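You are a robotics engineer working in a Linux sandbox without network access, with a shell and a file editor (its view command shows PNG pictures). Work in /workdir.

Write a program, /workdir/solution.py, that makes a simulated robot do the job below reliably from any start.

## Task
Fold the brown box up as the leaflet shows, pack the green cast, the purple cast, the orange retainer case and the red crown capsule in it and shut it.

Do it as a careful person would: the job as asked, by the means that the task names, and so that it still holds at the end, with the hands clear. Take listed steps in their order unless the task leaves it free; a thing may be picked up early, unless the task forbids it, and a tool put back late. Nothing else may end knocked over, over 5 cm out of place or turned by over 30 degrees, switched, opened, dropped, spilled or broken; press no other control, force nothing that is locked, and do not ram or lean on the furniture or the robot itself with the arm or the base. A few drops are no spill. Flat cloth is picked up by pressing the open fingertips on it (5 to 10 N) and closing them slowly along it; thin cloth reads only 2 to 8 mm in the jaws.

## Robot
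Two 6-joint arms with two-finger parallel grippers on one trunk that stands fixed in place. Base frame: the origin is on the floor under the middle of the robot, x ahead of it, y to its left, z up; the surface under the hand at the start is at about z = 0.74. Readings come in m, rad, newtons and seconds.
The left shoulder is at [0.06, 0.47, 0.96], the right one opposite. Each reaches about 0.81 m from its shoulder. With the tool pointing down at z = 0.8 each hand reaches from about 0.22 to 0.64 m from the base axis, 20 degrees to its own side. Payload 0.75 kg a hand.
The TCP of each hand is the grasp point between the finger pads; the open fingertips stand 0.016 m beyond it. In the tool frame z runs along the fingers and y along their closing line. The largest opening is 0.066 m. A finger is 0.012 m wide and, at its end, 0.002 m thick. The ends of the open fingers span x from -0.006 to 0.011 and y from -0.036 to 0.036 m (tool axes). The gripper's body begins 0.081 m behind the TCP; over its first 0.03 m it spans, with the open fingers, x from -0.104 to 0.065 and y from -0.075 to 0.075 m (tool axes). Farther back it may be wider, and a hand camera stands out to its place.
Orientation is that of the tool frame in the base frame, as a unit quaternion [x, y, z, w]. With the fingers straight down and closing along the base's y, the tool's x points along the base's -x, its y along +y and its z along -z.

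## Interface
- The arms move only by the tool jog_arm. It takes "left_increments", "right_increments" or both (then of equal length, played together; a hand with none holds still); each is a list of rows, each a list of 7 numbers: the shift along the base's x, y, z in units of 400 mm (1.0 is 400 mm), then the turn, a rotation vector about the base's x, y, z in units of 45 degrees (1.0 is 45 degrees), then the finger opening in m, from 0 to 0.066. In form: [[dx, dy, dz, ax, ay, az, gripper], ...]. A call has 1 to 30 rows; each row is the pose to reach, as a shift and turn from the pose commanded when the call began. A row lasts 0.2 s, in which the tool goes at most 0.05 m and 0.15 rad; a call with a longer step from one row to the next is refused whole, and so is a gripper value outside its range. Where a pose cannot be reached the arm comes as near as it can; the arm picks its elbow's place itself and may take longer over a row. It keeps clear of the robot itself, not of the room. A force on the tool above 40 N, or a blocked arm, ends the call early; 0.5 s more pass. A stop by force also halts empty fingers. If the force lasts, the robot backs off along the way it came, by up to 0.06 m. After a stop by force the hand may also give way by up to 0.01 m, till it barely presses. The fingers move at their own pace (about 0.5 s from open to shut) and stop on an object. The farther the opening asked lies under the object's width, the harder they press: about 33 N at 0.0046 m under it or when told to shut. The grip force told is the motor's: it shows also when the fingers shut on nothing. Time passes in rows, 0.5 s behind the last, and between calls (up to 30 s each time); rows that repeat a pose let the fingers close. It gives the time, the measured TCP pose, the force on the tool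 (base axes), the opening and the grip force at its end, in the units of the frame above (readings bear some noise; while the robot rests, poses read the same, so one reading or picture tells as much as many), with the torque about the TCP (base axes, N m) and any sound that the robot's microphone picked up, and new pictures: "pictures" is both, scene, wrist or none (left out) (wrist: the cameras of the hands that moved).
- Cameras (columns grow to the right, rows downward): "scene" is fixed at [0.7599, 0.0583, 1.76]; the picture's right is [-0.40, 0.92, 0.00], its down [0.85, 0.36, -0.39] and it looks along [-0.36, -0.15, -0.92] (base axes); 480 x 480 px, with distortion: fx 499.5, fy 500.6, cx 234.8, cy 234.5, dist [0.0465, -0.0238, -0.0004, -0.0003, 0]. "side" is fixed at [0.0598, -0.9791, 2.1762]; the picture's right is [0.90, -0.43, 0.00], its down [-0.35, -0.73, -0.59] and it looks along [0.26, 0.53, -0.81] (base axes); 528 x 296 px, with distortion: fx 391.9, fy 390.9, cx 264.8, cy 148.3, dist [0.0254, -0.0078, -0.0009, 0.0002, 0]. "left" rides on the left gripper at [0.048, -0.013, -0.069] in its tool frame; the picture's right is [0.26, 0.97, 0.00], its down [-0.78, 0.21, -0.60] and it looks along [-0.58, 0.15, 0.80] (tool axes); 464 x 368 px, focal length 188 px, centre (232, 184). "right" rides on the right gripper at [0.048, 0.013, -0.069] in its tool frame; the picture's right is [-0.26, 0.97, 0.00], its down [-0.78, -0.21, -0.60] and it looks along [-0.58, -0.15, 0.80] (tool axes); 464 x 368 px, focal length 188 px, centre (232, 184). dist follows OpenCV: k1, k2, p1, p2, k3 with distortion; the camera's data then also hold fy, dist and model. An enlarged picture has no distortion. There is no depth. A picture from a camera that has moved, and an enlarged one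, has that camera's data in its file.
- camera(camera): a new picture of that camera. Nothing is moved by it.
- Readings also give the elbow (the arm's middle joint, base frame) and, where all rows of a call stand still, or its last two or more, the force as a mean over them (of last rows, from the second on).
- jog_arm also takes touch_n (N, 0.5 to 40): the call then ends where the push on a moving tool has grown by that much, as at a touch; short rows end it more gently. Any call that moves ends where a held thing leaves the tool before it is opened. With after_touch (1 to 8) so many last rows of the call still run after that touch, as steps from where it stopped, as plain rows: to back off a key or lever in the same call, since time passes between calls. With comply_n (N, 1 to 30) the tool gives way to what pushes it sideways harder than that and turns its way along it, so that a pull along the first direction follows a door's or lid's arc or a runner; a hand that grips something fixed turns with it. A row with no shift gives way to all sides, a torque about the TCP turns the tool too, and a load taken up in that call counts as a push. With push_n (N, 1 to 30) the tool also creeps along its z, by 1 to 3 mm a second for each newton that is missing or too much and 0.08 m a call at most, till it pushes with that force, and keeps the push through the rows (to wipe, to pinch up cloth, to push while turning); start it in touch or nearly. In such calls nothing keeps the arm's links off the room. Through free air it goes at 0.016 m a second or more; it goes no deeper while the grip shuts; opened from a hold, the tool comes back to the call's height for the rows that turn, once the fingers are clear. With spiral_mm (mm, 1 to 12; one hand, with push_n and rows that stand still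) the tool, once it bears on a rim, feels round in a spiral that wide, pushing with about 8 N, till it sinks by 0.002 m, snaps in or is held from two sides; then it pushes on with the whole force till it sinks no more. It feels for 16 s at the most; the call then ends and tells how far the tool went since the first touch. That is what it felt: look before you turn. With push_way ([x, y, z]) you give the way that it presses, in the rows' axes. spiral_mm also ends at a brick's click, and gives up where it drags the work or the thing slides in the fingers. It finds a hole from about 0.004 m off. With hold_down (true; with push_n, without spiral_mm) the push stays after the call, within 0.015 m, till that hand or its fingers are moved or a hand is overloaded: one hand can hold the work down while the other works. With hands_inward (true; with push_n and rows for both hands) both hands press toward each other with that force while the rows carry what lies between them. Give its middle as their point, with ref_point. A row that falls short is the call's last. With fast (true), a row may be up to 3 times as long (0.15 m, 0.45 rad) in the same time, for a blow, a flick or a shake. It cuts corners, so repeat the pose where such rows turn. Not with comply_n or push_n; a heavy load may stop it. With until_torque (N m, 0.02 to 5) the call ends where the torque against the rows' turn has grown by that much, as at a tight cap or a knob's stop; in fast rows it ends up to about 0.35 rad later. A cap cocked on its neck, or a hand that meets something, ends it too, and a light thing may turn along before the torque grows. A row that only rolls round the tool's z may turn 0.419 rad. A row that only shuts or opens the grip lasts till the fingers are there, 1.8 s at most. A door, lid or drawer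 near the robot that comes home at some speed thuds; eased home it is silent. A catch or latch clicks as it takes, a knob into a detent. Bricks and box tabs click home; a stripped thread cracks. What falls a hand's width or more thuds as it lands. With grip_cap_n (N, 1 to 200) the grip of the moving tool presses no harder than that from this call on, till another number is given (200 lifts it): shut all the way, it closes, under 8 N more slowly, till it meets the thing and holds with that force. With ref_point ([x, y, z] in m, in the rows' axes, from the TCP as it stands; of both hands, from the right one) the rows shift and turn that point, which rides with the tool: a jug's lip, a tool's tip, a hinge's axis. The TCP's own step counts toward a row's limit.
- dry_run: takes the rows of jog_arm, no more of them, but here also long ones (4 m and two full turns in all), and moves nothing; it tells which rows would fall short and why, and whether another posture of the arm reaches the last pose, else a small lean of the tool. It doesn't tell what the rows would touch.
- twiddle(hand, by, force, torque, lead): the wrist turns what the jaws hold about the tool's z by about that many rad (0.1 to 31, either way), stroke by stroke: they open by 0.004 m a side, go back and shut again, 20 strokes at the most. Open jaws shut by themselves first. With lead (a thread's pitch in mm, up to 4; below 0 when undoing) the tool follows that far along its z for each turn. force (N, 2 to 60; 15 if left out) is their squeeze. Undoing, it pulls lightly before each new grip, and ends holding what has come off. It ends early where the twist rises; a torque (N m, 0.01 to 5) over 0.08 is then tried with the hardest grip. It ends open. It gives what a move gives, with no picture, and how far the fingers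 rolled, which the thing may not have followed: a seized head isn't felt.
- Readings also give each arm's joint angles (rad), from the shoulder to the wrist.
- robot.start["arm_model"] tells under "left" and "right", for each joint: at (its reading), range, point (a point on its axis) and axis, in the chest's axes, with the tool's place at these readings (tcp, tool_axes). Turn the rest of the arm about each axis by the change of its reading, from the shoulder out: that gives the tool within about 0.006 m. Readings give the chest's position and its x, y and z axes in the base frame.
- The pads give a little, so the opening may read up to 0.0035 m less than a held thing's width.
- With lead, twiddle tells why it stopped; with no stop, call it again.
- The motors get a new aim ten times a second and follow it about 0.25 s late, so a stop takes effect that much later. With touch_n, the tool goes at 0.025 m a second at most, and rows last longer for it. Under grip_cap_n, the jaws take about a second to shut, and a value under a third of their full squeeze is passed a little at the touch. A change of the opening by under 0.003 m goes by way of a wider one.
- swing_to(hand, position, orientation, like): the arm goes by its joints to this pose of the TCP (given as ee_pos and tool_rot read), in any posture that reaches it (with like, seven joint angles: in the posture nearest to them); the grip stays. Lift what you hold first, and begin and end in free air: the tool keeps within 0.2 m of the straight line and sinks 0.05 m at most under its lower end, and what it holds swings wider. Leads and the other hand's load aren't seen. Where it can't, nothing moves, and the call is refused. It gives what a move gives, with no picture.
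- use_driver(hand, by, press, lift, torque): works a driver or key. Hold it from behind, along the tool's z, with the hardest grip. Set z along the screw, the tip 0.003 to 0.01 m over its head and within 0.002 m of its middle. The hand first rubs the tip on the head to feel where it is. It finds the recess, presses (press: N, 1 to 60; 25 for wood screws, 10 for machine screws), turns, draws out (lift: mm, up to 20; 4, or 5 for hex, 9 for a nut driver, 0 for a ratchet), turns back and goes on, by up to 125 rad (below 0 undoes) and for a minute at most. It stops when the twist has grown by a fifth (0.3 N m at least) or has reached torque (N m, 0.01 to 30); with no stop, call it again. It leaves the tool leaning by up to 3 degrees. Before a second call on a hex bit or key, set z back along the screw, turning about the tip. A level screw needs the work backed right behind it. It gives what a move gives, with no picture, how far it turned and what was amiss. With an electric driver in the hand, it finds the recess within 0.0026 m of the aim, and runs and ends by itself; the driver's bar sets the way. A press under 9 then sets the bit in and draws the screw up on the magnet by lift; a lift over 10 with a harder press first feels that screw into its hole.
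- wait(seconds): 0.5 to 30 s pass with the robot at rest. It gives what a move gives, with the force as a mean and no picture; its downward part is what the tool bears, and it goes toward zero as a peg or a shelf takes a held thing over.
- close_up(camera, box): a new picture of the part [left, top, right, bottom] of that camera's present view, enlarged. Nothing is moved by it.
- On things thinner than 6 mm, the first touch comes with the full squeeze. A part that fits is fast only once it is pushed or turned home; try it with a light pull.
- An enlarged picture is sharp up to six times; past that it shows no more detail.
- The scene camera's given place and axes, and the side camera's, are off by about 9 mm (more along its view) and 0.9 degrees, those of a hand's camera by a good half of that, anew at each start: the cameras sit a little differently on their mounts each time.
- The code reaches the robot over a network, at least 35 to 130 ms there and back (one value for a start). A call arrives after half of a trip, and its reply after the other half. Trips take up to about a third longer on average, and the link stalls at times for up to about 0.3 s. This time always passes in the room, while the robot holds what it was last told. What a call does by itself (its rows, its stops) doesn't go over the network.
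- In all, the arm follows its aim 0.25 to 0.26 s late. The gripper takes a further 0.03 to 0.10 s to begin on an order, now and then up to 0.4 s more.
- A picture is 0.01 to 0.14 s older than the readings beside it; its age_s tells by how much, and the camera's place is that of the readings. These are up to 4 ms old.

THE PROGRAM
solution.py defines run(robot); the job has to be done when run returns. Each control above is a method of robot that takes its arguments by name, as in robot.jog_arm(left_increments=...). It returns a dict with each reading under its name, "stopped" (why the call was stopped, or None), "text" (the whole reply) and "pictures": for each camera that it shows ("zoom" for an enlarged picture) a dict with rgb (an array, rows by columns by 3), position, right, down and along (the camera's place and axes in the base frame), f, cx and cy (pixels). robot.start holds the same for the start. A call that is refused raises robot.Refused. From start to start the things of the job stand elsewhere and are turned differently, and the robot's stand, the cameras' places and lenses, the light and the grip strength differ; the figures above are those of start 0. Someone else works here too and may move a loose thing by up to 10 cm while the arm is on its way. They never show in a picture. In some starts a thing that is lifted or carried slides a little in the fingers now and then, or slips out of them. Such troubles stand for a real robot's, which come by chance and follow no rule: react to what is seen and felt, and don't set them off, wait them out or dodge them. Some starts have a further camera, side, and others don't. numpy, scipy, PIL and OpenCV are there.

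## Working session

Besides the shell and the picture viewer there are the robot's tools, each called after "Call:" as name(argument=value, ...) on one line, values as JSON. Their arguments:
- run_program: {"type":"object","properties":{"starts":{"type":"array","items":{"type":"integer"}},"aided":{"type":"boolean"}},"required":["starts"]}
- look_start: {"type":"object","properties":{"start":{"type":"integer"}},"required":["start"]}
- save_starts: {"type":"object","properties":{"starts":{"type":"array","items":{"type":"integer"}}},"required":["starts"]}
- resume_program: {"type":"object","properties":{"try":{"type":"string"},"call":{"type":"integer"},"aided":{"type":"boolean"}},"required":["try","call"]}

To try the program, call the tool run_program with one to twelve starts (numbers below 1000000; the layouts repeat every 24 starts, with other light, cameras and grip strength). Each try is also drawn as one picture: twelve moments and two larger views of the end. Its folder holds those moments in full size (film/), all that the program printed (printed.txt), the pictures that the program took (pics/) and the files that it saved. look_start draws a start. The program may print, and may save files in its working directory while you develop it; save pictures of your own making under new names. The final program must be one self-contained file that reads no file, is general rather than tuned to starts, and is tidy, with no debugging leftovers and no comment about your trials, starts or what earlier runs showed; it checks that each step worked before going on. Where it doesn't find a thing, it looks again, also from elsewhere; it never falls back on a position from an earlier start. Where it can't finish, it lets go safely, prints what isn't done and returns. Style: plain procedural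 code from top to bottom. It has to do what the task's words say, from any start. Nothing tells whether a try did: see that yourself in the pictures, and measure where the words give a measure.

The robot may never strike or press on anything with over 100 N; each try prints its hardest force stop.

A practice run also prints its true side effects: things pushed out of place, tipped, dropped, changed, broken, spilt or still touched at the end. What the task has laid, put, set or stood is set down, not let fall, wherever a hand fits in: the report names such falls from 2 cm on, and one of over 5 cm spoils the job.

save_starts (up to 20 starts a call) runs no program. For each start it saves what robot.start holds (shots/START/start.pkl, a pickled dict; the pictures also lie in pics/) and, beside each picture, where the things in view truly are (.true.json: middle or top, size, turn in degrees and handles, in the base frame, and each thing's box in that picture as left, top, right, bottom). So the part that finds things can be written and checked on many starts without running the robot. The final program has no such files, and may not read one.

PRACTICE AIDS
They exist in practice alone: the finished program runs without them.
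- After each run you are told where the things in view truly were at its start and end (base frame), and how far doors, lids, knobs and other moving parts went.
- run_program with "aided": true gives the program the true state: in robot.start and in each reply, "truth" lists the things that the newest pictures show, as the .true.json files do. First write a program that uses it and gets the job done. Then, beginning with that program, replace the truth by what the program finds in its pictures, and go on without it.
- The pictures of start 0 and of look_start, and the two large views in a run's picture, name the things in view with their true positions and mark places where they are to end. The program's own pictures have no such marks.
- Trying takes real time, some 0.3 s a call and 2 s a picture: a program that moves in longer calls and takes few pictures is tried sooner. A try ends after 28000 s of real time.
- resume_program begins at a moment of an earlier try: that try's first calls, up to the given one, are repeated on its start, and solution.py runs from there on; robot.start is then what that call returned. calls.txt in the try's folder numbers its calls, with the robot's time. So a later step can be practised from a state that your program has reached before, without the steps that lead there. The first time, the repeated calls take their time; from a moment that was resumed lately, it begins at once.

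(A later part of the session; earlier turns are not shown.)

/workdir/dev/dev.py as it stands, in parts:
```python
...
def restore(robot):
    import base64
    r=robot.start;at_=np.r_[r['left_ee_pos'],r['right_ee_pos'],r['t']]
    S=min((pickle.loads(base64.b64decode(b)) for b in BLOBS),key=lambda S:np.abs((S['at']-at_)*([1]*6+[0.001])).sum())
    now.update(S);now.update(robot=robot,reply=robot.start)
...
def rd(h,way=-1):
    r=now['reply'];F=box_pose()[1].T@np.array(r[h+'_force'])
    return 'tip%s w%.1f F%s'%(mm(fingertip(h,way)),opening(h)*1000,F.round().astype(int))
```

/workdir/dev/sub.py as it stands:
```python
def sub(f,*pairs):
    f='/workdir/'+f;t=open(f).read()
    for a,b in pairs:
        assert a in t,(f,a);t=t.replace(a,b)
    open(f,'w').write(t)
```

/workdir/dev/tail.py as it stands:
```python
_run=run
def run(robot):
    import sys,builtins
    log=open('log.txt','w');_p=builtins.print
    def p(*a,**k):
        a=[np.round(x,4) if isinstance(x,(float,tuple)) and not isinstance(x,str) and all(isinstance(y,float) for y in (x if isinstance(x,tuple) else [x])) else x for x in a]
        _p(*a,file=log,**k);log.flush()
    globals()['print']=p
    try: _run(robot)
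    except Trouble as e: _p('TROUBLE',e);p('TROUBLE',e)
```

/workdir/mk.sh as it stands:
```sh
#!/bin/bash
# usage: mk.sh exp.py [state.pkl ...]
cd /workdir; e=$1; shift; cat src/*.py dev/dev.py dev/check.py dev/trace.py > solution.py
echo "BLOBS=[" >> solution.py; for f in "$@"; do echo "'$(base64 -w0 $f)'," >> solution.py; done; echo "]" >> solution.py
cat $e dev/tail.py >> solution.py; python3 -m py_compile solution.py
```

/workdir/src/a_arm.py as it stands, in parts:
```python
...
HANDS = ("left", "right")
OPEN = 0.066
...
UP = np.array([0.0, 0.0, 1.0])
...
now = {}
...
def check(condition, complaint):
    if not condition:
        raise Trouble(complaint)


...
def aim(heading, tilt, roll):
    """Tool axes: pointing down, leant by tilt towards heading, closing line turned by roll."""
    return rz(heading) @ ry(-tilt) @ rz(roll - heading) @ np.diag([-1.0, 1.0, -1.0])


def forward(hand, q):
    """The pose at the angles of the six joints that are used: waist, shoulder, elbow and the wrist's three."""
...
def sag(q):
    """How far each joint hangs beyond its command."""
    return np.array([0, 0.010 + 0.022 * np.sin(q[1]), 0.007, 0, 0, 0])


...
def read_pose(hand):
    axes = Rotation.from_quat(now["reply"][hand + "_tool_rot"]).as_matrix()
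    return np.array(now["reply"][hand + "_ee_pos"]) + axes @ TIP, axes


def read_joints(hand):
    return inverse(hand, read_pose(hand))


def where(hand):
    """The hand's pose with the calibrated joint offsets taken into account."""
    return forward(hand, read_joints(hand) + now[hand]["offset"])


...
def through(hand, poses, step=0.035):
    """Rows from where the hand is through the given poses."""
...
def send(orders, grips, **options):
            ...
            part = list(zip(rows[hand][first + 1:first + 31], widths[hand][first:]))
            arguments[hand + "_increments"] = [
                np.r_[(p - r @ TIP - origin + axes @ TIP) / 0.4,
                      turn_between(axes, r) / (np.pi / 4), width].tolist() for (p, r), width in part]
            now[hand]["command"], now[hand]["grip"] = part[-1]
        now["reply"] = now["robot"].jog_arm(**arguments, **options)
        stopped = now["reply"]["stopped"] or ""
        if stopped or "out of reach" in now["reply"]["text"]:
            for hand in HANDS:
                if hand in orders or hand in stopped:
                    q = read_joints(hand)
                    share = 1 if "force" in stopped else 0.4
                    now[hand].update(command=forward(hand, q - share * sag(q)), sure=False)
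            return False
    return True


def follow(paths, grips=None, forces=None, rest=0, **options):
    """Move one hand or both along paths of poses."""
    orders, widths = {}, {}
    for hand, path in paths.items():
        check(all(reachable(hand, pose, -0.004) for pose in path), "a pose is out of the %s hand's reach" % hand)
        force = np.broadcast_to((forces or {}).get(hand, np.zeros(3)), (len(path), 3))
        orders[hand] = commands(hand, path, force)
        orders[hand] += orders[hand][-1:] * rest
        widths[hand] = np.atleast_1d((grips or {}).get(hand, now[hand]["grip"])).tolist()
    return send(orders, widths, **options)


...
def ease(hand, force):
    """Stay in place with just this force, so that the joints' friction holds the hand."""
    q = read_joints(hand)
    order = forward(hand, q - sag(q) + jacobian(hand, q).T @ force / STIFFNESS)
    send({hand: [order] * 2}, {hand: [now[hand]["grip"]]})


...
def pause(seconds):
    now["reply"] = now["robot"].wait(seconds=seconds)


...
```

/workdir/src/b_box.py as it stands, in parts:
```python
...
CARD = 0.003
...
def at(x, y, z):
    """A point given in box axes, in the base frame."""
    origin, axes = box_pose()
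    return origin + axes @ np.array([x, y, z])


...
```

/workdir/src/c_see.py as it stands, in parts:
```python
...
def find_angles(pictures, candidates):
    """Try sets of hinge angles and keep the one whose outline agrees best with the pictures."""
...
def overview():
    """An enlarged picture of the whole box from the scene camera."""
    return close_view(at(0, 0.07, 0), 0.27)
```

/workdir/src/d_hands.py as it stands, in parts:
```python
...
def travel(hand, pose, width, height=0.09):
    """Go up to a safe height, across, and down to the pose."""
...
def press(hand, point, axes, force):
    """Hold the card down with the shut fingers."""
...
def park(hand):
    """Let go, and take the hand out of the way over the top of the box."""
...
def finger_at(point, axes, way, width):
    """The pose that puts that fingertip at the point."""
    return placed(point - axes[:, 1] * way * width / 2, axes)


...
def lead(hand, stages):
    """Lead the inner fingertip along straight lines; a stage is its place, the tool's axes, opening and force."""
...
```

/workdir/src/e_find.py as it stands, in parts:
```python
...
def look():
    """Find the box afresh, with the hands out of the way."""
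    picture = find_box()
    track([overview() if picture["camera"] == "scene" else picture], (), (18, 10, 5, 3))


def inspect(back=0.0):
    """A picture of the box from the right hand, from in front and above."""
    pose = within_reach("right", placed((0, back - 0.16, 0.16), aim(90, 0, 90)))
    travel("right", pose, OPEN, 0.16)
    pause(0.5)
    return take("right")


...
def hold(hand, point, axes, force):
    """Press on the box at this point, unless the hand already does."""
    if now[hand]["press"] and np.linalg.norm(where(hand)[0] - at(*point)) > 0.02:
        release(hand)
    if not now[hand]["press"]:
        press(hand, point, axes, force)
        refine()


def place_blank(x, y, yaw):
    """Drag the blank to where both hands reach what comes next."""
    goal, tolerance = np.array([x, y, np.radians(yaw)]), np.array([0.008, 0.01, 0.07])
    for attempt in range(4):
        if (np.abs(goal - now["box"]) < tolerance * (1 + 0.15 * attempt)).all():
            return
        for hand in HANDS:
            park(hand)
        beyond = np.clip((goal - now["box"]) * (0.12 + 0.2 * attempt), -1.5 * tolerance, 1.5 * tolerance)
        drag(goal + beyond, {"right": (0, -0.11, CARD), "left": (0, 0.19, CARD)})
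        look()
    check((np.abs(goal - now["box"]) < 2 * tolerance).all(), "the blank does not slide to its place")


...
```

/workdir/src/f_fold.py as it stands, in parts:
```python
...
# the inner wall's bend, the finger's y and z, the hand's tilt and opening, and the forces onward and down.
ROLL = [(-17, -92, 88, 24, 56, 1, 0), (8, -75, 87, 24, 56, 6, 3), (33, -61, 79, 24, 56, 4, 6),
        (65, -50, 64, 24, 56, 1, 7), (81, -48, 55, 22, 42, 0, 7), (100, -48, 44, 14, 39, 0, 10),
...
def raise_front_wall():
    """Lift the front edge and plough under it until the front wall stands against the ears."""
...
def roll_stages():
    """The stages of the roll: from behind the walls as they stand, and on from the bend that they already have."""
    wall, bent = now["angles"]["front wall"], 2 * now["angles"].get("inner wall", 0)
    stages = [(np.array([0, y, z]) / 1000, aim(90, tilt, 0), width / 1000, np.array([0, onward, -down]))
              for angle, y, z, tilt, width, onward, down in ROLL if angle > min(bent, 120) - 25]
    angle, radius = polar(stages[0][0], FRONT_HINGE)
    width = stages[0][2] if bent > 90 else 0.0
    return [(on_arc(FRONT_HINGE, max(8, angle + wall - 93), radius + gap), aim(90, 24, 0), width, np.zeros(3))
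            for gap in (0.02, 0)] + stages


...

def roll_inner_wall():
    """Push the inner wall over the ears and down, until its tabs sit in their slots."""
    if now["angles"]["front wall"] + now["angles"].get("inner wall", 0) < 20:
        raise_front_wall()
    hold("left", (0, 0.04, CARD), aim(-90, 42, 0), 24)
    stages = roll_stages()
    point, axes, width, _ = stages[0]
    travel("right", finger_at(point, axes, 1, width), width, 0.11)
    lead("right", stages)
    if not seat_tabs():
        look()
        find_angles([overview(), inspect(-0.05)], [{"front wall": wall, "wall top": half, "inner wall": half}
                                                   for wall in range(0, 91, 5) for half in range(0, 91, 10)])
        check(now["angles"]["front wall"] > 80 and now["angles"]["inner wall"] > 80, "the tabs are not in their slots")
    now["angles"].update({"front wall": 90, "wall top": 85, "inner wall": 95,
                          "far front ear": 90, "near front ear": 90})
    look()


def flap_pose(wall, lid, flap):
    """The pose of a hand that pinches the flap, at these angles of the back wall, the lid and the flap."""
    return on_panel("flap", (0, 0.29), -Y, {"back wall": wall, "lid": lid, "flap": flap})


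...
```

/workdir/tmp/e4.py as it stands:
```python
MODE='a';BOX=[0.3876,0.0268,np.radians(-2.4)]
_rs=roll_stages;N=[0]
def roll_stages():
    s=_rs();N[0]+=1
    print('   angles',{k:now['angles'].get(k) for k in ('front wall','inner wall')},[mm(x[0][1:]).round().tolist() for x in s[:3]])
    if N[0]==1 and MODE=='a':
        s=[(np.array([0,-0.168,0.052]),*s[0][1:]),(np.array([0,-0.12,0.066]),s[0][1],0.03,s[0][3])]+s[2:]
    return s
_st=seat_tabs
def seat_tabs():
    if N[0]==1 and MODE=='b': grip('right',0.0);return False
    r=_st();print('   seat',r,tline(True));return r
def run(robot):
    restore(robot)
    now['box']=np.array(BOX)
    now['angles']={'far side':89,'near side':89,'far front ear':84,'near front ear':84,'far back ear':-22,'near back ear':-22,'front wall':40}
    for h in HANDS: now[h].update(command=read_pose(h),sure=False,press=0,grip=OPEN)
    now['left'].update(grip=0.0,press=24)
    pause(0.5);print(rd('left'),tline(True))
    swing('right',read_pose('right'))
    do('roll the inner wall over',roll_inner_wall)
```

```bash
cd /workdir && cat $(ls -d runs/*_start129 | tail -1)/log.txt
```

```text
tip[ 1.4 40.9  4.1] w0.0 F[1 0 0] d(-8 6 0.4) fs=85 ns=85 fbe=-24 nbe=-23 ffe=82 fw=40 nfe=82
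## roll the inner wall over
   angles {'front wall': 40, 'inner wall': None} [[-174.0, 55.0], [-157.0, 45.0], [-92.0, 88.0]]
   lead right True  d(-4 64 0.4) iw=15 wt=25 fw=12
   seat False d(-4 53 -0.6) iw=60 fw=-0 nfe=82 ffe=82 ns=84 fs=84
   look  (393.6 82.6 -59.2) d(-10 -1 0.4)
Trying to roll the inner wall over: the tabs are not in their slots.
   look  (394.5 82.4 -54.3) d(-11 -0 0.1)
   refine   d(-11 -0 0.1) fw=11 wt=22
   angles {'front wall': 5, 'inner wall': 30} [[-160.0, 45.0], [-143.0, 35.0], [-50.0, 64.0]]
   lead right True  d(-11 1 0.1) iw=104 fw=88 wt=41 nfe=89 ffe=89
  !! right seat_tabs<seat_tabs<roll_inner_wall reach 0.598 pitch 1.49 roll 1.05 lift 1.41 
Trying to roll the inner wall over: a pose is out of the right hand's reach.
   look  (400.3 75.2 -50.8) d(-10 -0 -0.1)
   refine   d(-10 -0 -0.1) fs=88 ns=88 ffe=86 fw=51 nfe=86 iw=70
   angles {'front wall': 5, 'inner wall': 30} [[-160.0, 45.0], [-143.0, 35.0], [-50.0, 64.0]]
   >> stopped in row 24 (right hand): the force on the tool passed its limit at 40 N (the readings are from after the stop); the commanded pose is now the measured one
   lead right False  d(-6 5 1.9) wt=30 fw=90 ffe=91 nfe=91
  !! right seat_tabs<seat_tabs<roll_inner_wall reach 0.605 pitch 1.67 roll 1.00 lift 1.46 
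Trying to roll the inner wall over: a pose is out of the right hand's reach.
   match 0.88
   look  (407.3 96.6 -27.0) d(-11 -1 -0.5)
   refine   d(-11 -0 -0.5) ffe=85 fw=52 nfe=85
   angles {'front wall': 5, 'inner wall': 30} [[-160.0, 45.0], [-143.0, 35.0], [-50.0, 64.0]]
  !! right lead<g<roll_inner_wall reach 0.601 pitch 1.44 roll 0.98 lift 1.43 
Trying to roll the inner wall over: a pose is out of the right hand's reach.
   look  (407.3 96.5 -26.9) d(-11 -1 -0.5)
   refine   d(-12 -0 -0.5)
   angles {'front wall': 5, 'inner wall': 30} [[-160.0, 45.0], [-143.0, 35.0], [-50.0, 64.0]]
  !! right lead<g<roll_inner_wall reach 0.602 pitch 1.44 roll 0.98 lift 1.43 
Trying to roll the inner wall over: a pose is out of the right hand's reach.
  => False d(-12 -0 -0.5) fs=87 ns=87
```

```bash
cd /workdir
cat > tmp/e5.py <<'E'
BOX=[0.3876,0.0268,np.radians(-2.4)]
_send=send
def send(o,*a,**k):
    r=_send(o,*a,**k);print('     s',list(o),r,'L',rd('left'),'R',rd('right'));return r
def run(robot):
    restore(robot)
    now['box']=np.array(BOX)
    now['angles']={'far side':89,'near side':89,'far front ear':84,'near front ear':84,'far back ear':-22,'near back ear':-22}
    print(robot.start['stopped'],robot.start['text'][:200]);print('L',rd('left'),'R',rd('right'))
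    for h in HANDS: now[h].update(command=read_pose(h),sure=False,press=0,grip=OPEN)
E
./mk.sh tmp/e5.py runs/057_start129/state_218.pkl; for s in 128 132 129; do grep -B12 -m1 -A0 "^$(awk '$4=="wait"{n++; if(n==7) print $1}' runs/057_start$s/calls.txt) " runs/057_start$s/calls.txt | awk '{printf "%s:%s:%.1f ",$1,$4,$2-t; t=$2} END{print ""}'; done; grep -h "stopped" runs/*/log.txt | sed -E 's/[0-9]+/N/g' | sort | uniq -c | sort -rn | cut -c1-260 | head
```

```text
216:jog_arm:449.7 217:jog_arm:3.7 218:camera:0.1 219:close_up:0.3 220:jog_arm:3.8 221:jog_arm:1.1 222:jog_arm:1.6 223:close_up:0.0 224:jog_arm:4.6 225:jog_arm:1.5 226:jog_arm:1.2 227:jog_arm:6.6 228:wait:13.5 
194:jog_arm:414.3 195:jog_arm:3.8 196:camera:0.0 197:close_up:0.4 198:jog_arm:3.8 199:jog_arm:1.3 200:jog_arm:1.6 201:close_up:0.0 202:jog_arm:4.6 203:jog_arm:1.6 204:jog_arm:1.1 205:jog_arm:6.6 206:wait:13.5 
178:jog_arm:395.0 179:jog_arm:3.9 180:camera:0.0 181:close_up:0.4 182:jog_arm:3.9 183:jog_arm:1.2 184:jog_arm:1.6 185:close_up:0.1 186:jog_arm:4.6 187:jog_arm:1.4 188:jog_arm:1.2 189:jog_arm:6.7 190:wait:13.6 
     18    >> stopped in row N (left hand): the force on the tool passed its limit at N N (the readings are from after the stop); the commanded pose is now the measured one
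     13    >> stopped in row N (right hand): the force on the tool passed its limit at N N (the readings are from after the stop); the commanded pose is now the measured one
      1    >> stopped in row N (right hand): the held thing left the tool; the commanded pose is now the measured one
```

```bash
cd /workdir && cat > tmp/e5.py <<'E'
BOX=[0.3898,0.033,np.radians(-2.2)]
def run(robot):
    restore(robot)
    now['box']=np.array(BOX)
    now['angles']={'far side':89,'near side':89,'far front ear':84,'near front ear':84,'far back ear':-22,'near back ear':-22,'front wall':40}
    for h in HANDS: now[h].update(command=read_pose(h),sure=False,press=0,grip=OPEN)
    now['left'].update(grip=0.0,press=24)
    look()
    hold("left", (0, 0.04, CARD), aim(-90, 42, 0), 24);pause(1);print('L',rd('left'))
    press('right',(0.13,-0.12,0),aim(60,20,0),10);print('L',rd('left'),'R',rd('right'))
    r=follow({'right':[where('right')]*12},forces={'right':np.outer(np.linspace(10,70,12),-UP)})
    print(r,now['reply']['stopped']);print('L',rd('left'),'R',rd('right'));pause(1);print('L',rd('left'),'R',rd('right'))
    ease('left',-24*UP);print('eased L',rd('left'))
    park('right');print('L',rd('left'))
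    r=follow({'left':[where('left')]*12},forces={'left':np.outer(np.linspace(24,70,12),-UP)})
    print(r,now['reply']['stopped']);print('L',rd('left'));pause(1);print('L',rd('left'))
    ease('left',-24*UP);print('eased L',rd('left'))
    park('left')
E
./mk.sh tmp/e5.py runs/057_start129/state_218.pkl
```

```text
(no output)
```

Call:
resume_program(try="057_start129", call=218, aided=true)

```text
start 129: the program ran to its end; ended at 563 s after 33 calls; force stops 2, the hardest at 44 N; side effects: none; picture: runs/062_start129/film.png
truly, at the start (base frame, m): brown box middle [0.432, 0.002, 0.741], turned -16.0 degrees; green cast middle [0.5, -0.329, 0.758], turned 88.0 degrees; brown box inside top [0.433, 0.004, 0.743], turned -16.0 degrees; purple cast middle [0.4, -0.242, 0.758], turned 88.0 degrees; orange retainer case middle [0.397, -0.328, 0.757], turned 88.0 degrees; red crown capsule middle [0.501, -0.24, 0.755], turned 88.0 degrees; brown box left side middle [0.323, 0.034, 0.741], turned to 0.0 degrees (shut 90.0, open 0.0); brown box left front ear middle [0.293, -0.069, 0.741], turned to -0.0 degrees (shut 90.0, open 0.0); dispatch tray middle [0.449, -0.285, 0.746], turned 88.0 degrees; teal t-shirt middle [0.336, -0.55, 0.785], its own corners (two of the hem, then the upper outer ends) [[0.38, -0.414, 0.746], [0.354, -0.55, 0.745], [0.259, -0.464, 0.747], [0.415, -0.48, 0.745]], the middle of its top edge [0.327, -0.69, 0.753], 13% lying open; grey laundry basket middle [0.465, -0.55, 0.765], turned -90.0 degrees; teal t-shirt middle [0.586, -0.55, 0.785], its own corners (two of the hem, then the upper outer ends) [[0.61, -0.41, 0.746], [0.604, -0.548, 0.745], [0.498, -0.476, 0.747], [0.654, -0.471, 0.745]], the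 middle of its top edge [0.596, -0.69, 0.753], 13% lying open; brown box front wall middle [0.403, -0.098, 0.741], turned to -0.0 degrees (shut 90.0, open 0.0); brown box left back ear middle [0.352, 0.133, 0.741], turned to 0.0 degrees (shut 90.0, open 0.0); brown box wall top middle [0.396, -0.123, 0.741], turned to -0.0 degrees (shut 90.0, open 0.0); brown box inner wall middle [0.389, -0.147, 0.741], turned to 0.0 degrees (shut 90.0, open 0.0)
truly, at the end (base frame, m): brown box middle [0.379, 0.034, 0.741], turned -2.0 degrees; green cast middle [0.5, -0.329, 0.758], turned 88.0 degrees; brown box inside top [0.379, 0.036, 0.743], turned -2.0 degrees; purple cast middle [0.4, -0.242, 0.758], turned 88.0 degrees; orange retainer case middle [0.397, -0.328, 0.757], turned 88.0 degrees; red crown capsule middle [0.501, -0.24, 0.755], turned 88.0 degrees; teal t-shirt middle [0.336, -0.55, 0.785], its own corners (two of the hem, then the upper outer ends) [[0.38, -0.414, 0.746], [0.354, -0.55, 0.745], [0.259, -0.464, 0.747], [0.415, -0.48, 0.745]], the middle of its top edge [0.327, -0.69, 0.753], 13% lying open; folded teal t-shirt middle [0.402, 0.503, 0.769], turned -89.0 degrees; folded teal t-shirt middle [0.407, 0.507, 0.749], turned -91.0 degrees; brown box lid flap middle [0.39, 0.331, 0.742], turned to 0.4 degrees (shut 90.0, open 0.0); brown box left lid wing middle [0.283, 0.244, 0.742], turned to 0.4 degrees (shut 90.0, open 0.0); brown box lid middle [0.387, 0.237, 0.742], turned to -0.0 degrees (shut 90.0, open 0.0); dispatch tray middle [0.449, -0.285, 0.746], turned 88.0 degrees; grey laundry basket middle [0.465, -0.55, 0.765], turned -90.0 degrees; brown box left back ear middle [0.28, 0.139, 0.763], turned to -23.4 degrees (shut 90.0, open 0.0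); brown box right lid wing middle [0.491, 0.236, 0.742], turned to 1.1 degrees (shut 90.0, open 0.0)
truly, parts that move: brown box left side turns from 90 (shut) to 0 (open) degrees: 0 at the start, 0 to 85.1 on the way, 85 at the end; brown box left front ear turns from 90 (shut) to 0 (open) degrees: -0 at the start, -0 to 82.4 on the way, 82.3 at the end; brown box front wall turns from 90 (shut) to 0 (open) degrees: -0 at the start, -0 to 40.2 on the way, 39.4 at the end; brown box left back ear turns from 90 (shut) to 0 (open) degrees: 0 at the start, -23.4 to 0 on the way, -23.4 at the end; brown box wall top turns from 90 (shut) to 0 (open) degrees: -0 at the start, -0 to 1.4 on the way, 1.3 at the end; brown box inner wall turns from 90 (shut) to 0 (open) degrees: 0 at the start, 0 to 1.4 on the way, 1.4 at the end; brown box back wall turns from 90 (shut) to 0 (open) degrees: -0 at the start, -0 to 0.2 on the way, 0 at the end; brown box right side turns from 90 (shut) to 0 (open) degrees: 85.2 at the start, 85.2 to 85.2 on the way, 85.2 at the end
```

```bash
cd /workdir && cat $(ls -d runs/*_start129 | tail -1)/log.txt
```

```text
   look  (389.8 33.4 -38.3) d(-10 -0 0.2) nbe=-23
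   refine   d(-10 -0 0.2) fs=85 ns=85 fbe=-24 ffe=82 fw=40 nfe=82
L tip[ 0.5 41.   3.7] w0.0 F[ 3 -3 32]
  !! right move<press<run reach 0.525 pitch 0.71 roll 0.56 lift 1.08 cam/inner wall 1 cam/far tab 2
  !! right press<run<run reach 0.525 pitch 0.70 roll 0.56 lift 1.08 cam/inner wall 2 cam/far tab 2
L tip[ 0.6 40.9  3.7] w0.0 F[ 2 -3 33] R tip[ 128.9 -122.     1.3] w0.0 F[ 2  2 14]
  !! right run<run<<module> reach 0.524 pitch 0.70 roll 0.57 lift 1.08 cam/inner wall 0 cam/far tab 1
   >> stopped in row 6 (right hand): the force on the tool passed its limit at 43 N (the readings are from after the stop); the commanded pose is now the measured one
False stopped in row 6 (right hand): the force on the tool passed its limit at 43 N (the readings are from after the stop); the commanded pose is now the measured one
L tip[ 0.9 40.   3.8] w0.0 F[3 0 3] R tip[ 129.7 -119.6    3.2] w0.0 F[3 3 0]
L tip[ 0.9 40.   3.9] w0.0 F[-1  1  1] R tip[ 129.  -120.3    2.8] w0.0 F[1 1 1]
eased L tip[ 2.1 39.6  4.6] w0.0 F[-5  5 -2]
  !! right release<park<run reach 0.524 pitch 0.75 roll 0.59 lift 1.08 cam/inner wall 2 cam/far tab 2
L tip[ 4.3 38.4  6.7] w0.0 F[ 0  0 -1]
   >> stopped in row 11 (left hand): the force on the tool passed its limit at 44 N (the readings are from after the stop); the commanded pose is now the measured one
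False stopped in row 11 (left hand): the force on the tool passed its limit at 44 N (the readings are from after the stop); the commanded pose is now the measured one
L tip[ 5.1 40.5  3.9] w0.0 F[2 0 2]
L tip[ 5.1 40.5  4.2] w0.0 F[1 0 1]
eased L tip[ 5.2 40.9  4. ] w0.0 F[ 2  1 32]
```

```bash
cd /workdir && PYTHONPATH=dev python3 - <<'E'
from sub import sub
sub('src/a_arm.py',
('''            for hand in HANDS:
                if hand in orders or hand in stopped:
                    q = read_joints(hand)
                    share = 1 if "force" in stopped else 0.4
                    now[hand].update(command=forward(hand, q - share * sag(q)), sure=False)
            return False
''','''            for hand in HANDS if "force" in stopped else orders:
                q = read_joints(hand)
                share = 1 if "force" in stopped else 0.4
                now[hand].update(command=forward(hand, q - share * sag(q)), sure=False)
            return False
'''),
('''    """Move one hand or both along paths of poses."""''','''    """Move one hand or both along paths of poses; tells whether they came through."""'''),
('''    return send(orders, widths, **options)
''','''    if send(orders, widths, **options):
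        return True
    # A stop takes the load off both hands, so the one that holds the box has to press again.
    stopped = now["reply"]["stopped"] or ""
    for hand in HANDS:
        if now[hand]["press"]:
            ease(hand, -now[hand]["press"] * (0.75 if hand in stopped else 1) * UP)
    return False
'''))
sub('src/e_find.py',
('''    if now[hand]["press"] and np.linalg.norm(where(hand)[0] - at(*point)) > 0.02:
''','''    slack = now["reply"][hand + "_force"][2] < 5
    if now[hand]["press"] and (slack or np.linalg.norm(where(hand)[0] - at(*point)) > 0.02):
'''),
('''def place_blank(x, y, yaw):''','''def place_blank(x, y, yaw, leeway=1):'''),
('''np.array([0.008, 0.01, 0.07])
''','''leeway * np.array([0.008, 0.01, 0.07])
    front = 0.0 if now["angles"].get("front wall") else -0.11
'''),
('''{"right": (0, -0.11, CARD), "left"''','''{"right": (0, front, CARD), "left"'''))
s=open('src/f_fold.py').read()
a=s.index('def roll_inner_wall');b=s.index('def flap_pose')
s=s[:a]+'''def roll_inner_wall():
    """Push the inner wall over the ears and down, until its tabs sit in their slots."""
    if "inner wall" in now["angles"]:
        # The step is being repeated, so the walls may be bent in any way.
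        find_angles([overview(), inspect(-0.05)], [{"front wall": wall, "wall top": half, "inner wall": half}
                                                   for wall in range(5, 91, 5) for half in range(0, 91, 10)])
    wall, half = now["angles"]["front wall"], now["angles"].setdefault("inner wall", 0)
    if min(wall, half) <= 80:
        place_blank(max(0.385, now["edge"] + 0.075), 0.03, 0, 2.5)
        if wall + half < 20:
            raise_front_wall()
        hold("left", (0, 0.04, CARD), aim(-90, 42, 0), 24)
        stages = roll_stages()
        point, axes, width, _ = stages[0]
        travel("right", finger_at(point, axes, 1, width), width, 0.11)
        lead("right", stages)
        check(seat_tabs(), "the tabs do not click into their slots")
    now["angles"].update({"front wall": 90, "wall top": 85, "inner wall": 95,
                          "far front ear": 90, "near front ear": 90})
    look()


'''+s[b:]
s=s.replace('''2 * now["angles"].get("inner wall", 0)''','''2 * now["angles"]["inner wall"]''')
open('src/f_fold.py','w').write(s)
E
awk 'length>120' src/*.py; ./mk.sh tmp/e4.py runs/057_start129/state_218.pkl
sed -i "s/^    swing('right',read_pose('right'))/    swing('right',read_pose('right'));now['reply']['left_force']=[0,0,30]/; s/^    pause(0.5);print(rd('left'),tline(True))/    pause(0.5);print(rd('left'),tline(True));q=read_joints('left');now['left']['command']=forward('left',q-sag(q))/" tmp/e4.py; ./mk.sh tmp/e4.py runs/057_start129/state_218.pkl
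```

```text
(no output)
```

Call:
resume_program(try="057_start129", call=218, aided=true)

```text
start 129: the program ran to its end; ended at 887 s after 183 calls; force stops 2, the hardest at 40 N; side effects: post box is still touched; post box front is still touched; post box inner is still touched; picture: runs/063_start129/film.png
truly, at the start (base frame, m): brown box middle [0.432, 0.002, 0.741], turned -16.0 degrees; green cast middle [0.5, -0.329, 0.758], turned 88.0 degrees; brown box inside top [0.433, 0.004, 0.743], turned -16.0 degrees; purple cast middle [0.4, -0.242, 0.758], turned 88.0 degrees; orange retainer case middle [0.397, -0.328, 0.757], turned 88.0 degrees; red crown capsule middle [0.501, -0.24, 0.755], turned 88.0 degrees; brown box left side middle [0.323, 0.034, 0.741], turned to 0.0 degrees (shut 90.0, open 0.0); brown box left front ear middle [0.293, -0.069, 0.741], turned to -0.0 degrees (shut 90.0, open 0.0); dispatch tray middle [0.449, -0.285, 0.746], turned 88.0 degrees; teal t-shirt middle [0.336, -0.55, 0.785], its own corners (two of the hem, then the upper outer ends) [[0.38, -0.414, 0.746], [0.354, -0.55, 0.745], [0.259, -0.464, 0.747], [0.415, -0.48, 0.745]], the middle of its top edge [0.327, -0.69, 0.753], 13% lying open; grey laundry basket middle [0.465, -0.55, 0.765], turned -90.0 degrees; teal t-shirt middle [0.586, -0.55, 0.785], its own corners (two of the hem, then the upper outer ends) [[0.61, -0.41, 0.746], [0.604, -0.548, 0.745], [0.498, -0.476, 0.747], [0.654, -0.471, 0.745]], the middle of its top edge [0.596, -0.69, 0.753], 13% lying open; brown box front wall middle [0.403, -0.098, 0.741], turned to -0.0 degrees (shut 90.0, open 0.0); brown box left back ear middle [0.352, 0.133, 0.741], turned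 to 0.0 degrees (shut 90.0, open 0.0); brown box wall top middle [0.396, -0.123, 0.741], turned to -0.0 degrees (shut 90.0, open 0.0); brown box inner wall middle [0.389, -0.147, 0.741], turned to 0.0 degrees (shut 90.0, open 0.0)
truly, at the end (base frame, m): brown box middle [0.371, 0.031, 0.741], turned -1.0 degrees; green cast middle [0.5, -0.329, 0.758], turned 88.0 degrees; brown box inside top [0.371, 0.033, 0.743], turned -1.0 degrees; purple cast middle [0.4, -0.242, 0.758], turned 88.0 degrees; orange retainer case middle [0.397, -0.328, 0.757], turned 88.0 degrees; red crown capsule middle [0.501, -0.24, 0.755], turned 88.0 degrees; brown box front wall middle [0.369, -0.051, 0.764], turned to 90.3 degrees (shut 90.0, open 0.0); brown box inner wall middle [0.369, -0.044, 0.767], turned to 115.6 degrees (shut 90.0, open 0.0); brown box wall top middle [0.369, -0.047, 0.788], turned to 64.2 degrees (shut 90.0, open 0.0); brown box back wall middle [0.374, 0.135, 0.741], turned to 0.3 degrees (shut 90.0, open 0.0); brown box right front ear middle [0.432, -0.049, 0.764], turned to 89.8 degrees (shut 90.0, open 0.0); brown box left front ear middle [0.307, -0.046, 0.763], turned to 89.8 degrees (shut 90.0, open 0.0); brown box right side middle [0.463, 0.029, 0.764], turned to 90.7 degrees (shut 90.0, open 0.0); brown box left side middle [0.28, 0.033, 0.764], turned to 91.0 degrees (shut 90.0, open 0.0); brown box right back ear middle [0.475, 0.13, 0.764], turned to -24.1 degrees (shut 90.0, open 0.0); brown box left back ear middle [0.273, 0.135, 0.764], turned to -23.2 degrees (shut 90.0, open 0.0)
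truly, parts that move: brown box left side turns from 90 (shut) to 0 (open) degrees: 0 at the start, 0 to 92.1 on the way, 91 at the end; brown box left front ear turns from 90 (shut) to 0 (open) degrees: -0 at the start, -0 to 98.5 on the way, 89.8 at the end; brown box front wall turns from 90 (shut) to 0 (open) degrees: -0 at the start, -0.3 to 90.9 on the way, 90.3 at the end; brown box left back ear turns from 90 (shut) to 0 (open) degrees: 0 at the start, -23.4 to 0 on the way, -23.2 at the end; brown box wall top turns from 90 (shut) to 0 (open) degrees: -0 at the start, -1.6 to 64.3 on the way, 64.2 at the end; brown box inner wall turns from 90 (shut) to 0 (open) degrees: 0 at the start, -1.4 to 123 on the way, 115.6 at the end; brown box back wall turns from 90 (shut) to 0 (open) degrees: -0 at the start, -1.4 to 0.3 on the way, 0.3 at the end; brown box right side turns from 90 (shut) to 0 (open) degrees: 85.2 at the start, 83.7 to 90.8 on the way, 90.7 at the end
```

```bash
cd /workdir && cat $(ls -d runs/*_start129 | tail -1)/log.txt
```

```text
tip[ 1.4 40.9  4.1] w0.0 F[1 0 0] d(-8 6 0.4) fs=85 ns=85 fbe=-24 nbe=-23 ffe=82 fw=40 nfe=82
## roll the inner wall over
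   angles {'front wall': 40, 'inner wall': 0} [[-174.0, 55.0], [-157.0, 45.0], [-92.0, 88.0]]
   lead right True  d(-3 64 0.4) iw=15 wt=26 fw=12
   seat False d(-3 52 -0.6) iw=67 wt=19 fw=-0 nfe=82 ffe=82 ns=84 fs=84
Trying to roll the inner wall over: the tabs do not click into their slots.
   look  (394.1 81.8 -63.1) d(-9 0 0.6)
   look  (383.9 29.0 -16.9) d(-10 0 -0.0)
   refine   d(-10 -0 -0.1) fw=14
   angles {'front wall': 5, 'inner wall': 30} [[-160.0, 45.0], [-143.0, 35.0], [-50.0, 64.0]]
   lead right True  d(-11 -0 -0.1) iw=106 fw=89 wt=39 nfe=89 ffe=89
   >> stopped in row 5 (right hand): the force on the tool passed its limit at 40 N (the readings are from after the stop); the commanded pose is now the measured one
   seat False d(-11 -0 -0.1) fw=90 iw=119 wt=61 fs=88 ns=88
Trying to roll the inner wall over: the tabs do not click into their slots.
   look  (383.4 10.7 -22.8) d(-10 0 0.3)
   refine   d(-10 1 0.3) ffe=86 iw=70 fw=52 nfe=86
   angles {'front wall': 50, 'inner wall': 50} [[-97.0, 83.0], [-94.0, 64.0], [-48.0, 55.0]]
   lead right True  d(-10 1 0.3) iw=116 fw=86 wt=26 nfe=89 ffe=89 fs=90 ns=91
   >> stopped in row 6 (right hand): the held thing left the tool; the commanded pose is now the measured one
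   seat False d(-13 3 0.3) tilt2 fw=90 iw=118 wt=62
Trying to roll the inner wall over: the tabs do not click into their slots.
   look  (381.0 29.6 -25.2) d(-10 0 0.4)
   refine   d(-10 -0 0.4) ffe=87 iw=72 fw=45 wt=29 nfe=86
   angles {'front wall': 40, 'inner wall': 40} [[-121.0, 82.0], [-112.0, 64.0], [-50.0, 64.0]]
  !! right lead<g<roll_inner_wall reach 0.533 pitch 1.06 roll 0.94 lift 1.06 finger/far tab 3
   lead right True  d(-5 35 0.4) fw=21 wt=41 nfe=82 ffe=84
  !! right move<seat_tabs<seat_tabs reach 0.527 pitch 1.03 roll 0.92 lift 1.05 finger/far tab 2
   >> stopped in row 5 (right hand): the force on the tool passed its limit at 40 N (the readings are from after the stop); the commanded pose is now the measured one
   seat False d(-4 33 0.4) wt=43 iw=35 fw=36 ffe=82 fs=86 ns=85
Trying to roll the inner wall over: the tabs do not click into their slots.
  !! right release<park<find_box reach 0.521 pitch 1.09 roll 0.89 lift 1.01 finger/far tab 2
   look  (389.2 59.9 -14.0) d(-12 1 -0.2)
   look  (382.0 31.4 -23.2) d(-10 -0 0.3)
   refine   d(-10 -1 0.3) fw=39 iw=45
   angles {'front wall': 25, 'inner wall': 70} [[-118.0, 66.0], [-108.0, 49.0], [-48.0, 44.0]]
   lead right True  d(-10 -1 0.3) iw=105 wt=34 fw=91 ffe=97 nfe=98 fs=91 ns=92
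   seat False d(-11 -1 0.3) fw=90 iw=116 wt=64 ffe=90 nfe=90 ns=91
Trying to roll the inner wall over: the tabs do not click into their slots.
  => False d(-11 -1 0.3)
```

```bash
cd /workdir && PYTHONPATH=dev python3 - <<'E'
from sub import sub
sub('src/f_fold.py',
('ROLL = [(-17, -92,','ROLL = [(0, -92,'),
('if angle > min(bent, 120) - 25]','if angle >= min(bent - 10, 80)]'),
('if bent > 90 else 0.0','if bent > 70 else 0.0'))
E
sed -i "s/;now\['reply'\]\['left_force'\]=\[0,0,30\]//; s/^MODE='a'/MODE='b'/; s/^BOX=.*//; s/BOX=\[0.3876,0.0268/BOX=[0.3898,0.033/" tmp/e4.py; head -1 tmp/e4.py; ./mk.sh tmp/e4.py runs/057_start129/state_218.pkl
```

```text
MODE='b';BOX=[0.3898,0.033,np.radians(-2.4)]
```

Call:
resume_program(try="057_start129", call=218, aided=true)

```text
start 129: the program ran to its end; ended at 603 s after 49 calls; force stops 0; side effects: none; picture: runs/064_start129/film.png
truly, at the start (base frame, m): brown box middle [0.432, 0.002, 0.741], turned -16.0 degrees; green cast middle [0.5, -0.329, 0.758], turned 88.0 degrees; brown box inside top [0.433, 0.004, 0.743], turned -16.0 degrees; purple cast middle [0.4, -0.242, 0.758], turned 88.0 degrees; orange retainer case middle [0.397, -0.328, 0.757], turned 88.0 degrees; red crown capsule middle [0.501, -0.24, 0.755], turned 88.0 degrees; brown box left side middle [0.323, 0.034, 0.741], turned to 0.0 degrees (shut 90.0, open 0.0); brown box left front ear middle [0.293, -0.069, 0.741], turned to -0.0 degrees (shut 90.0, open 0.0); dispatch tray middle [0.449, -0.285, 0.746], turned 88.0 degrees; teal t-shirt middle [0.336, -0.55, 0.785], its own corners (two of the hem, then the upper outer ends) [[0.38, -0.414, 0.746], [0.354, -0.55, 0.745], [0.259, -0.464, 0.747], [0.415, -0.48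, 0.745]], the middle of its top edge [0.327, -0.69, 0.753], 13% lying open; grey laundry basket middle [0.465, -0.55, 0.765], turned -90.0 degrees; teal t-shirt middle [0.586, -0.55, 0.785], its own corners (two of the hem, then the upper outer ends) [[0.61, -0.41, 0.746], [0.604, -0.548, 0.745], [0.498, -0.476, 0.747], [0.654, -0.471, 0.745]], the middle of its top edge [0.596, -0.69, 0.753], 13% lying open; brown box front wall middle [0.403, -0.098, 0.741], turned to -0.0 degrees (shut 90.0, open 0.0); brown box left back ear middle [0.352, 0.133, 0.741], turned to 0.0 degrees (shut 90.0, open 0.0); brown box wall top middle [0.396, -0.123, 0.741], turned to -0.0 degrees (shut 90.0, open 0.0); brown box inner wall middle [0.389, -0.147, 0.741], turned to 0.0 degrees (shut 90.0, open 0.0)
truly, at the end (base frame, m): brown box middle [0.382, 0.037, 0.742], turned -1.0 degrees; green cast middle [0.5, -0.329, 0.758], turned 88.0 degrees; brown box inside top [0.382, 0.039, 0.743], turned -1.0 degrees; purple cast middle [0.4, -0.242, 0.758], turned 88.0 degrees; orange retainer case middle [0.397, -0.328, 0.757], turned 88.0 degrees; red crown capsule middle [0.501, -0.24, 0.755], turned 88.0 degrees; teal t-shirt middle [0.336, -0.55, 0.785], its own corners (two of the hem, then the upper outer ends) [[0.38, -0.414, 0.746], [0.354, -0.55, 0.745], [0.259, -0.464, 0.747], [0.415, -0.48, 0.745]], the middle of its top edge [0.327, -0.69, 0.753], 13% lying open; folded teal t-shirt middle [0.402, 0.503, 0.769], turned -89.0 degrees; folded teal t-shirt middle [0.407, 0.507, 0.749], turned -91.0 degrees; brown box lid flap middle [0.389, 0.335, 0.742], turned to 0.4 degrees (shut 90.0, open 0.0); brown box left lid wing middle [0.282, 0.246, 0.742], turned to 0.4 degrees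 (shut 90.0, open 0.0); brown box lid middle [0.386, 0.241, 0.741], turned to 0.0 degrees (shut 90.0, open 0.0); dispatch tray middle [0.449, -0.285, 0.746], turned 88.0 degrees; grey laundry basket middle [0.465, -0.55, 0.765], turned -90.0 degrees; brown box left back ear middle [0.282, 0.141, 0.764], turned to -23.3 degrees (shut 90.0, open 0.0); brown box right lid wing middle [0.491, 0.241, 0.742], turned to 1.1 degrees (shut 90.0, open 0.0)
truly, parts that move: brown box left side turns from 90 (shut) to 0 (open) degrees: 0 at the start, 0 to 90.2 on the way, 90 at the end; brown box left front ear turns from 90 (shut) to 0 (open) degrees: -0 at the start, -0 to 92.6 on the way, 89.6 at the end; brown box front wall turns from 90 (shut) to 0 (open) degrees: -0 at the start, -0 to 90.8 on the way, 89.5 at the end; brown box left back ear turns from 90 (shut) to 0 (open) degrees: 0 at the start, -23.4 to 0 on the way, -23.3 at the end; brown box wall top turns from 90 (shut) to 0 (open) degrees: -0 at the start, -0 to 97.6 on the way, 79.7 at the end; brown box inner wall turns from 90 (shut) to 0 (open) degrees: 0 at the start, 0 to 111.5 on the way, 99.3 at the end; brown box back wall turns from 90 (shut) to 0 (open) degrees: -0 at the start, -1 to 0.3 on the way, -0 at the end; brown box right side turns from 90 (shut) to 0 (open) degrees: 85.2 at the start, 84.1 to 90.2 on the way, 90 at the end
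```

```bash
cd /workdir && cat $(ls -d runs/*_start129 | tail -1)/log.txt
```

```text
tip[-0.5 34.6  4.1] w0.0 F[1 0 0] d(-10 0 0.4) fs=85 ns=85 fbe=-24 nbe=-23 ffe=82 fw=40 nfe=82
## roll the inner wall over
   refine   d(-10 0 0.3)
   angles {'front wall': 40, 'inner wall': 0} [[-174.0, 55.0], [-157.0, 45.0], [-92.0, 88.0]]
   lead right True  d(-10 0 0.3) iw=56 fw=88 wt=98 nfe=90 ffe=90 fs=90 ns=90
   grip right 21.1  
Trying to roll the inner wall over: the tabs do not click into their slots.
   match 0.82
   look  (391.5 36.6 -27.3) d(-10 0 0.6)
   refine   d(-10 1 0.5) iw=108 wt=70
   angles {'front wall': 90, 'inner wall': 10} [[-61.0, 100.0], [-65.0, 80.0], [-61.0, 79.0]]
  !! right lead<g<roll_inner_wall reach 0.544 pitch 1.10 roll 0.93 lift 1.10 cam/inner wall 1 cam/near tab 2
   lead right True  d(-10 1 0.5) iw=90 wt=67
  !! right move<seat_tabs<seat_tabs reach 0.538 pitch 1.07 roll 0.92 lift 1.09 cam/inner wall -0 cam/near tab 2 finger/far tab 2
  !! right seat_tabs<seat_tabs<roll_inner_wall reach 0.556 pitch 1.23 roll 0.98 lift 1.17 cam/inner wall -1 cam/near tab 2
  !! right seat_tabs<seat_tabs<roll_inner_wall reach 0.550 pitch 1.17 roll 0.97 lift 1.14 cam/inner wall 1 cam/near tab -1
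   >> heard: click, click
   seat True d(-10 1 0.5) fw=90 iw=100 wt=80
   look  (391.6 37.0 -25.5) d(-10 0 0.5)
  => True d(-10 0 0.5)
MARK 08 t 603.4
```

```bash
cd /workdir && ls && awk 'length>120' src/*.py && wc -l src/*.py && cat mk.sh && cat tmp/e.py
```

```text
__pycache__
bak
dev
mk.sh
pics
runs
shots
solution.py
src
start0
tmp
  268 src/a_arm.py
   95 src/b_box.py
  244 src/c_see.py
  100 src/c_things.py
  208 src/d_hands.py
  158 src/e_find.py
  227 src/f_fold.py
  111 src/g_pack.py
  109 src/h_shut.py
   40 src/i_run.py
 1560 total
#!/bin/bash
# usage: mk.sh exp.py [state.pkl ...]
cd /workdir; e=$1; shift; cat src/*.py dev/dev.py dev/check.py dev/trace.py > solution.py
echo "BLOBS=[" >> solution.py; for f in "$@"; do echo "'$(base64 -w0 $f)'," >> solution.py; done; echo "]" >> solution.py
cat $e dev/tail.py >> solution.py; python3 -m py_compile solution.py
CHECK[0]=False
```

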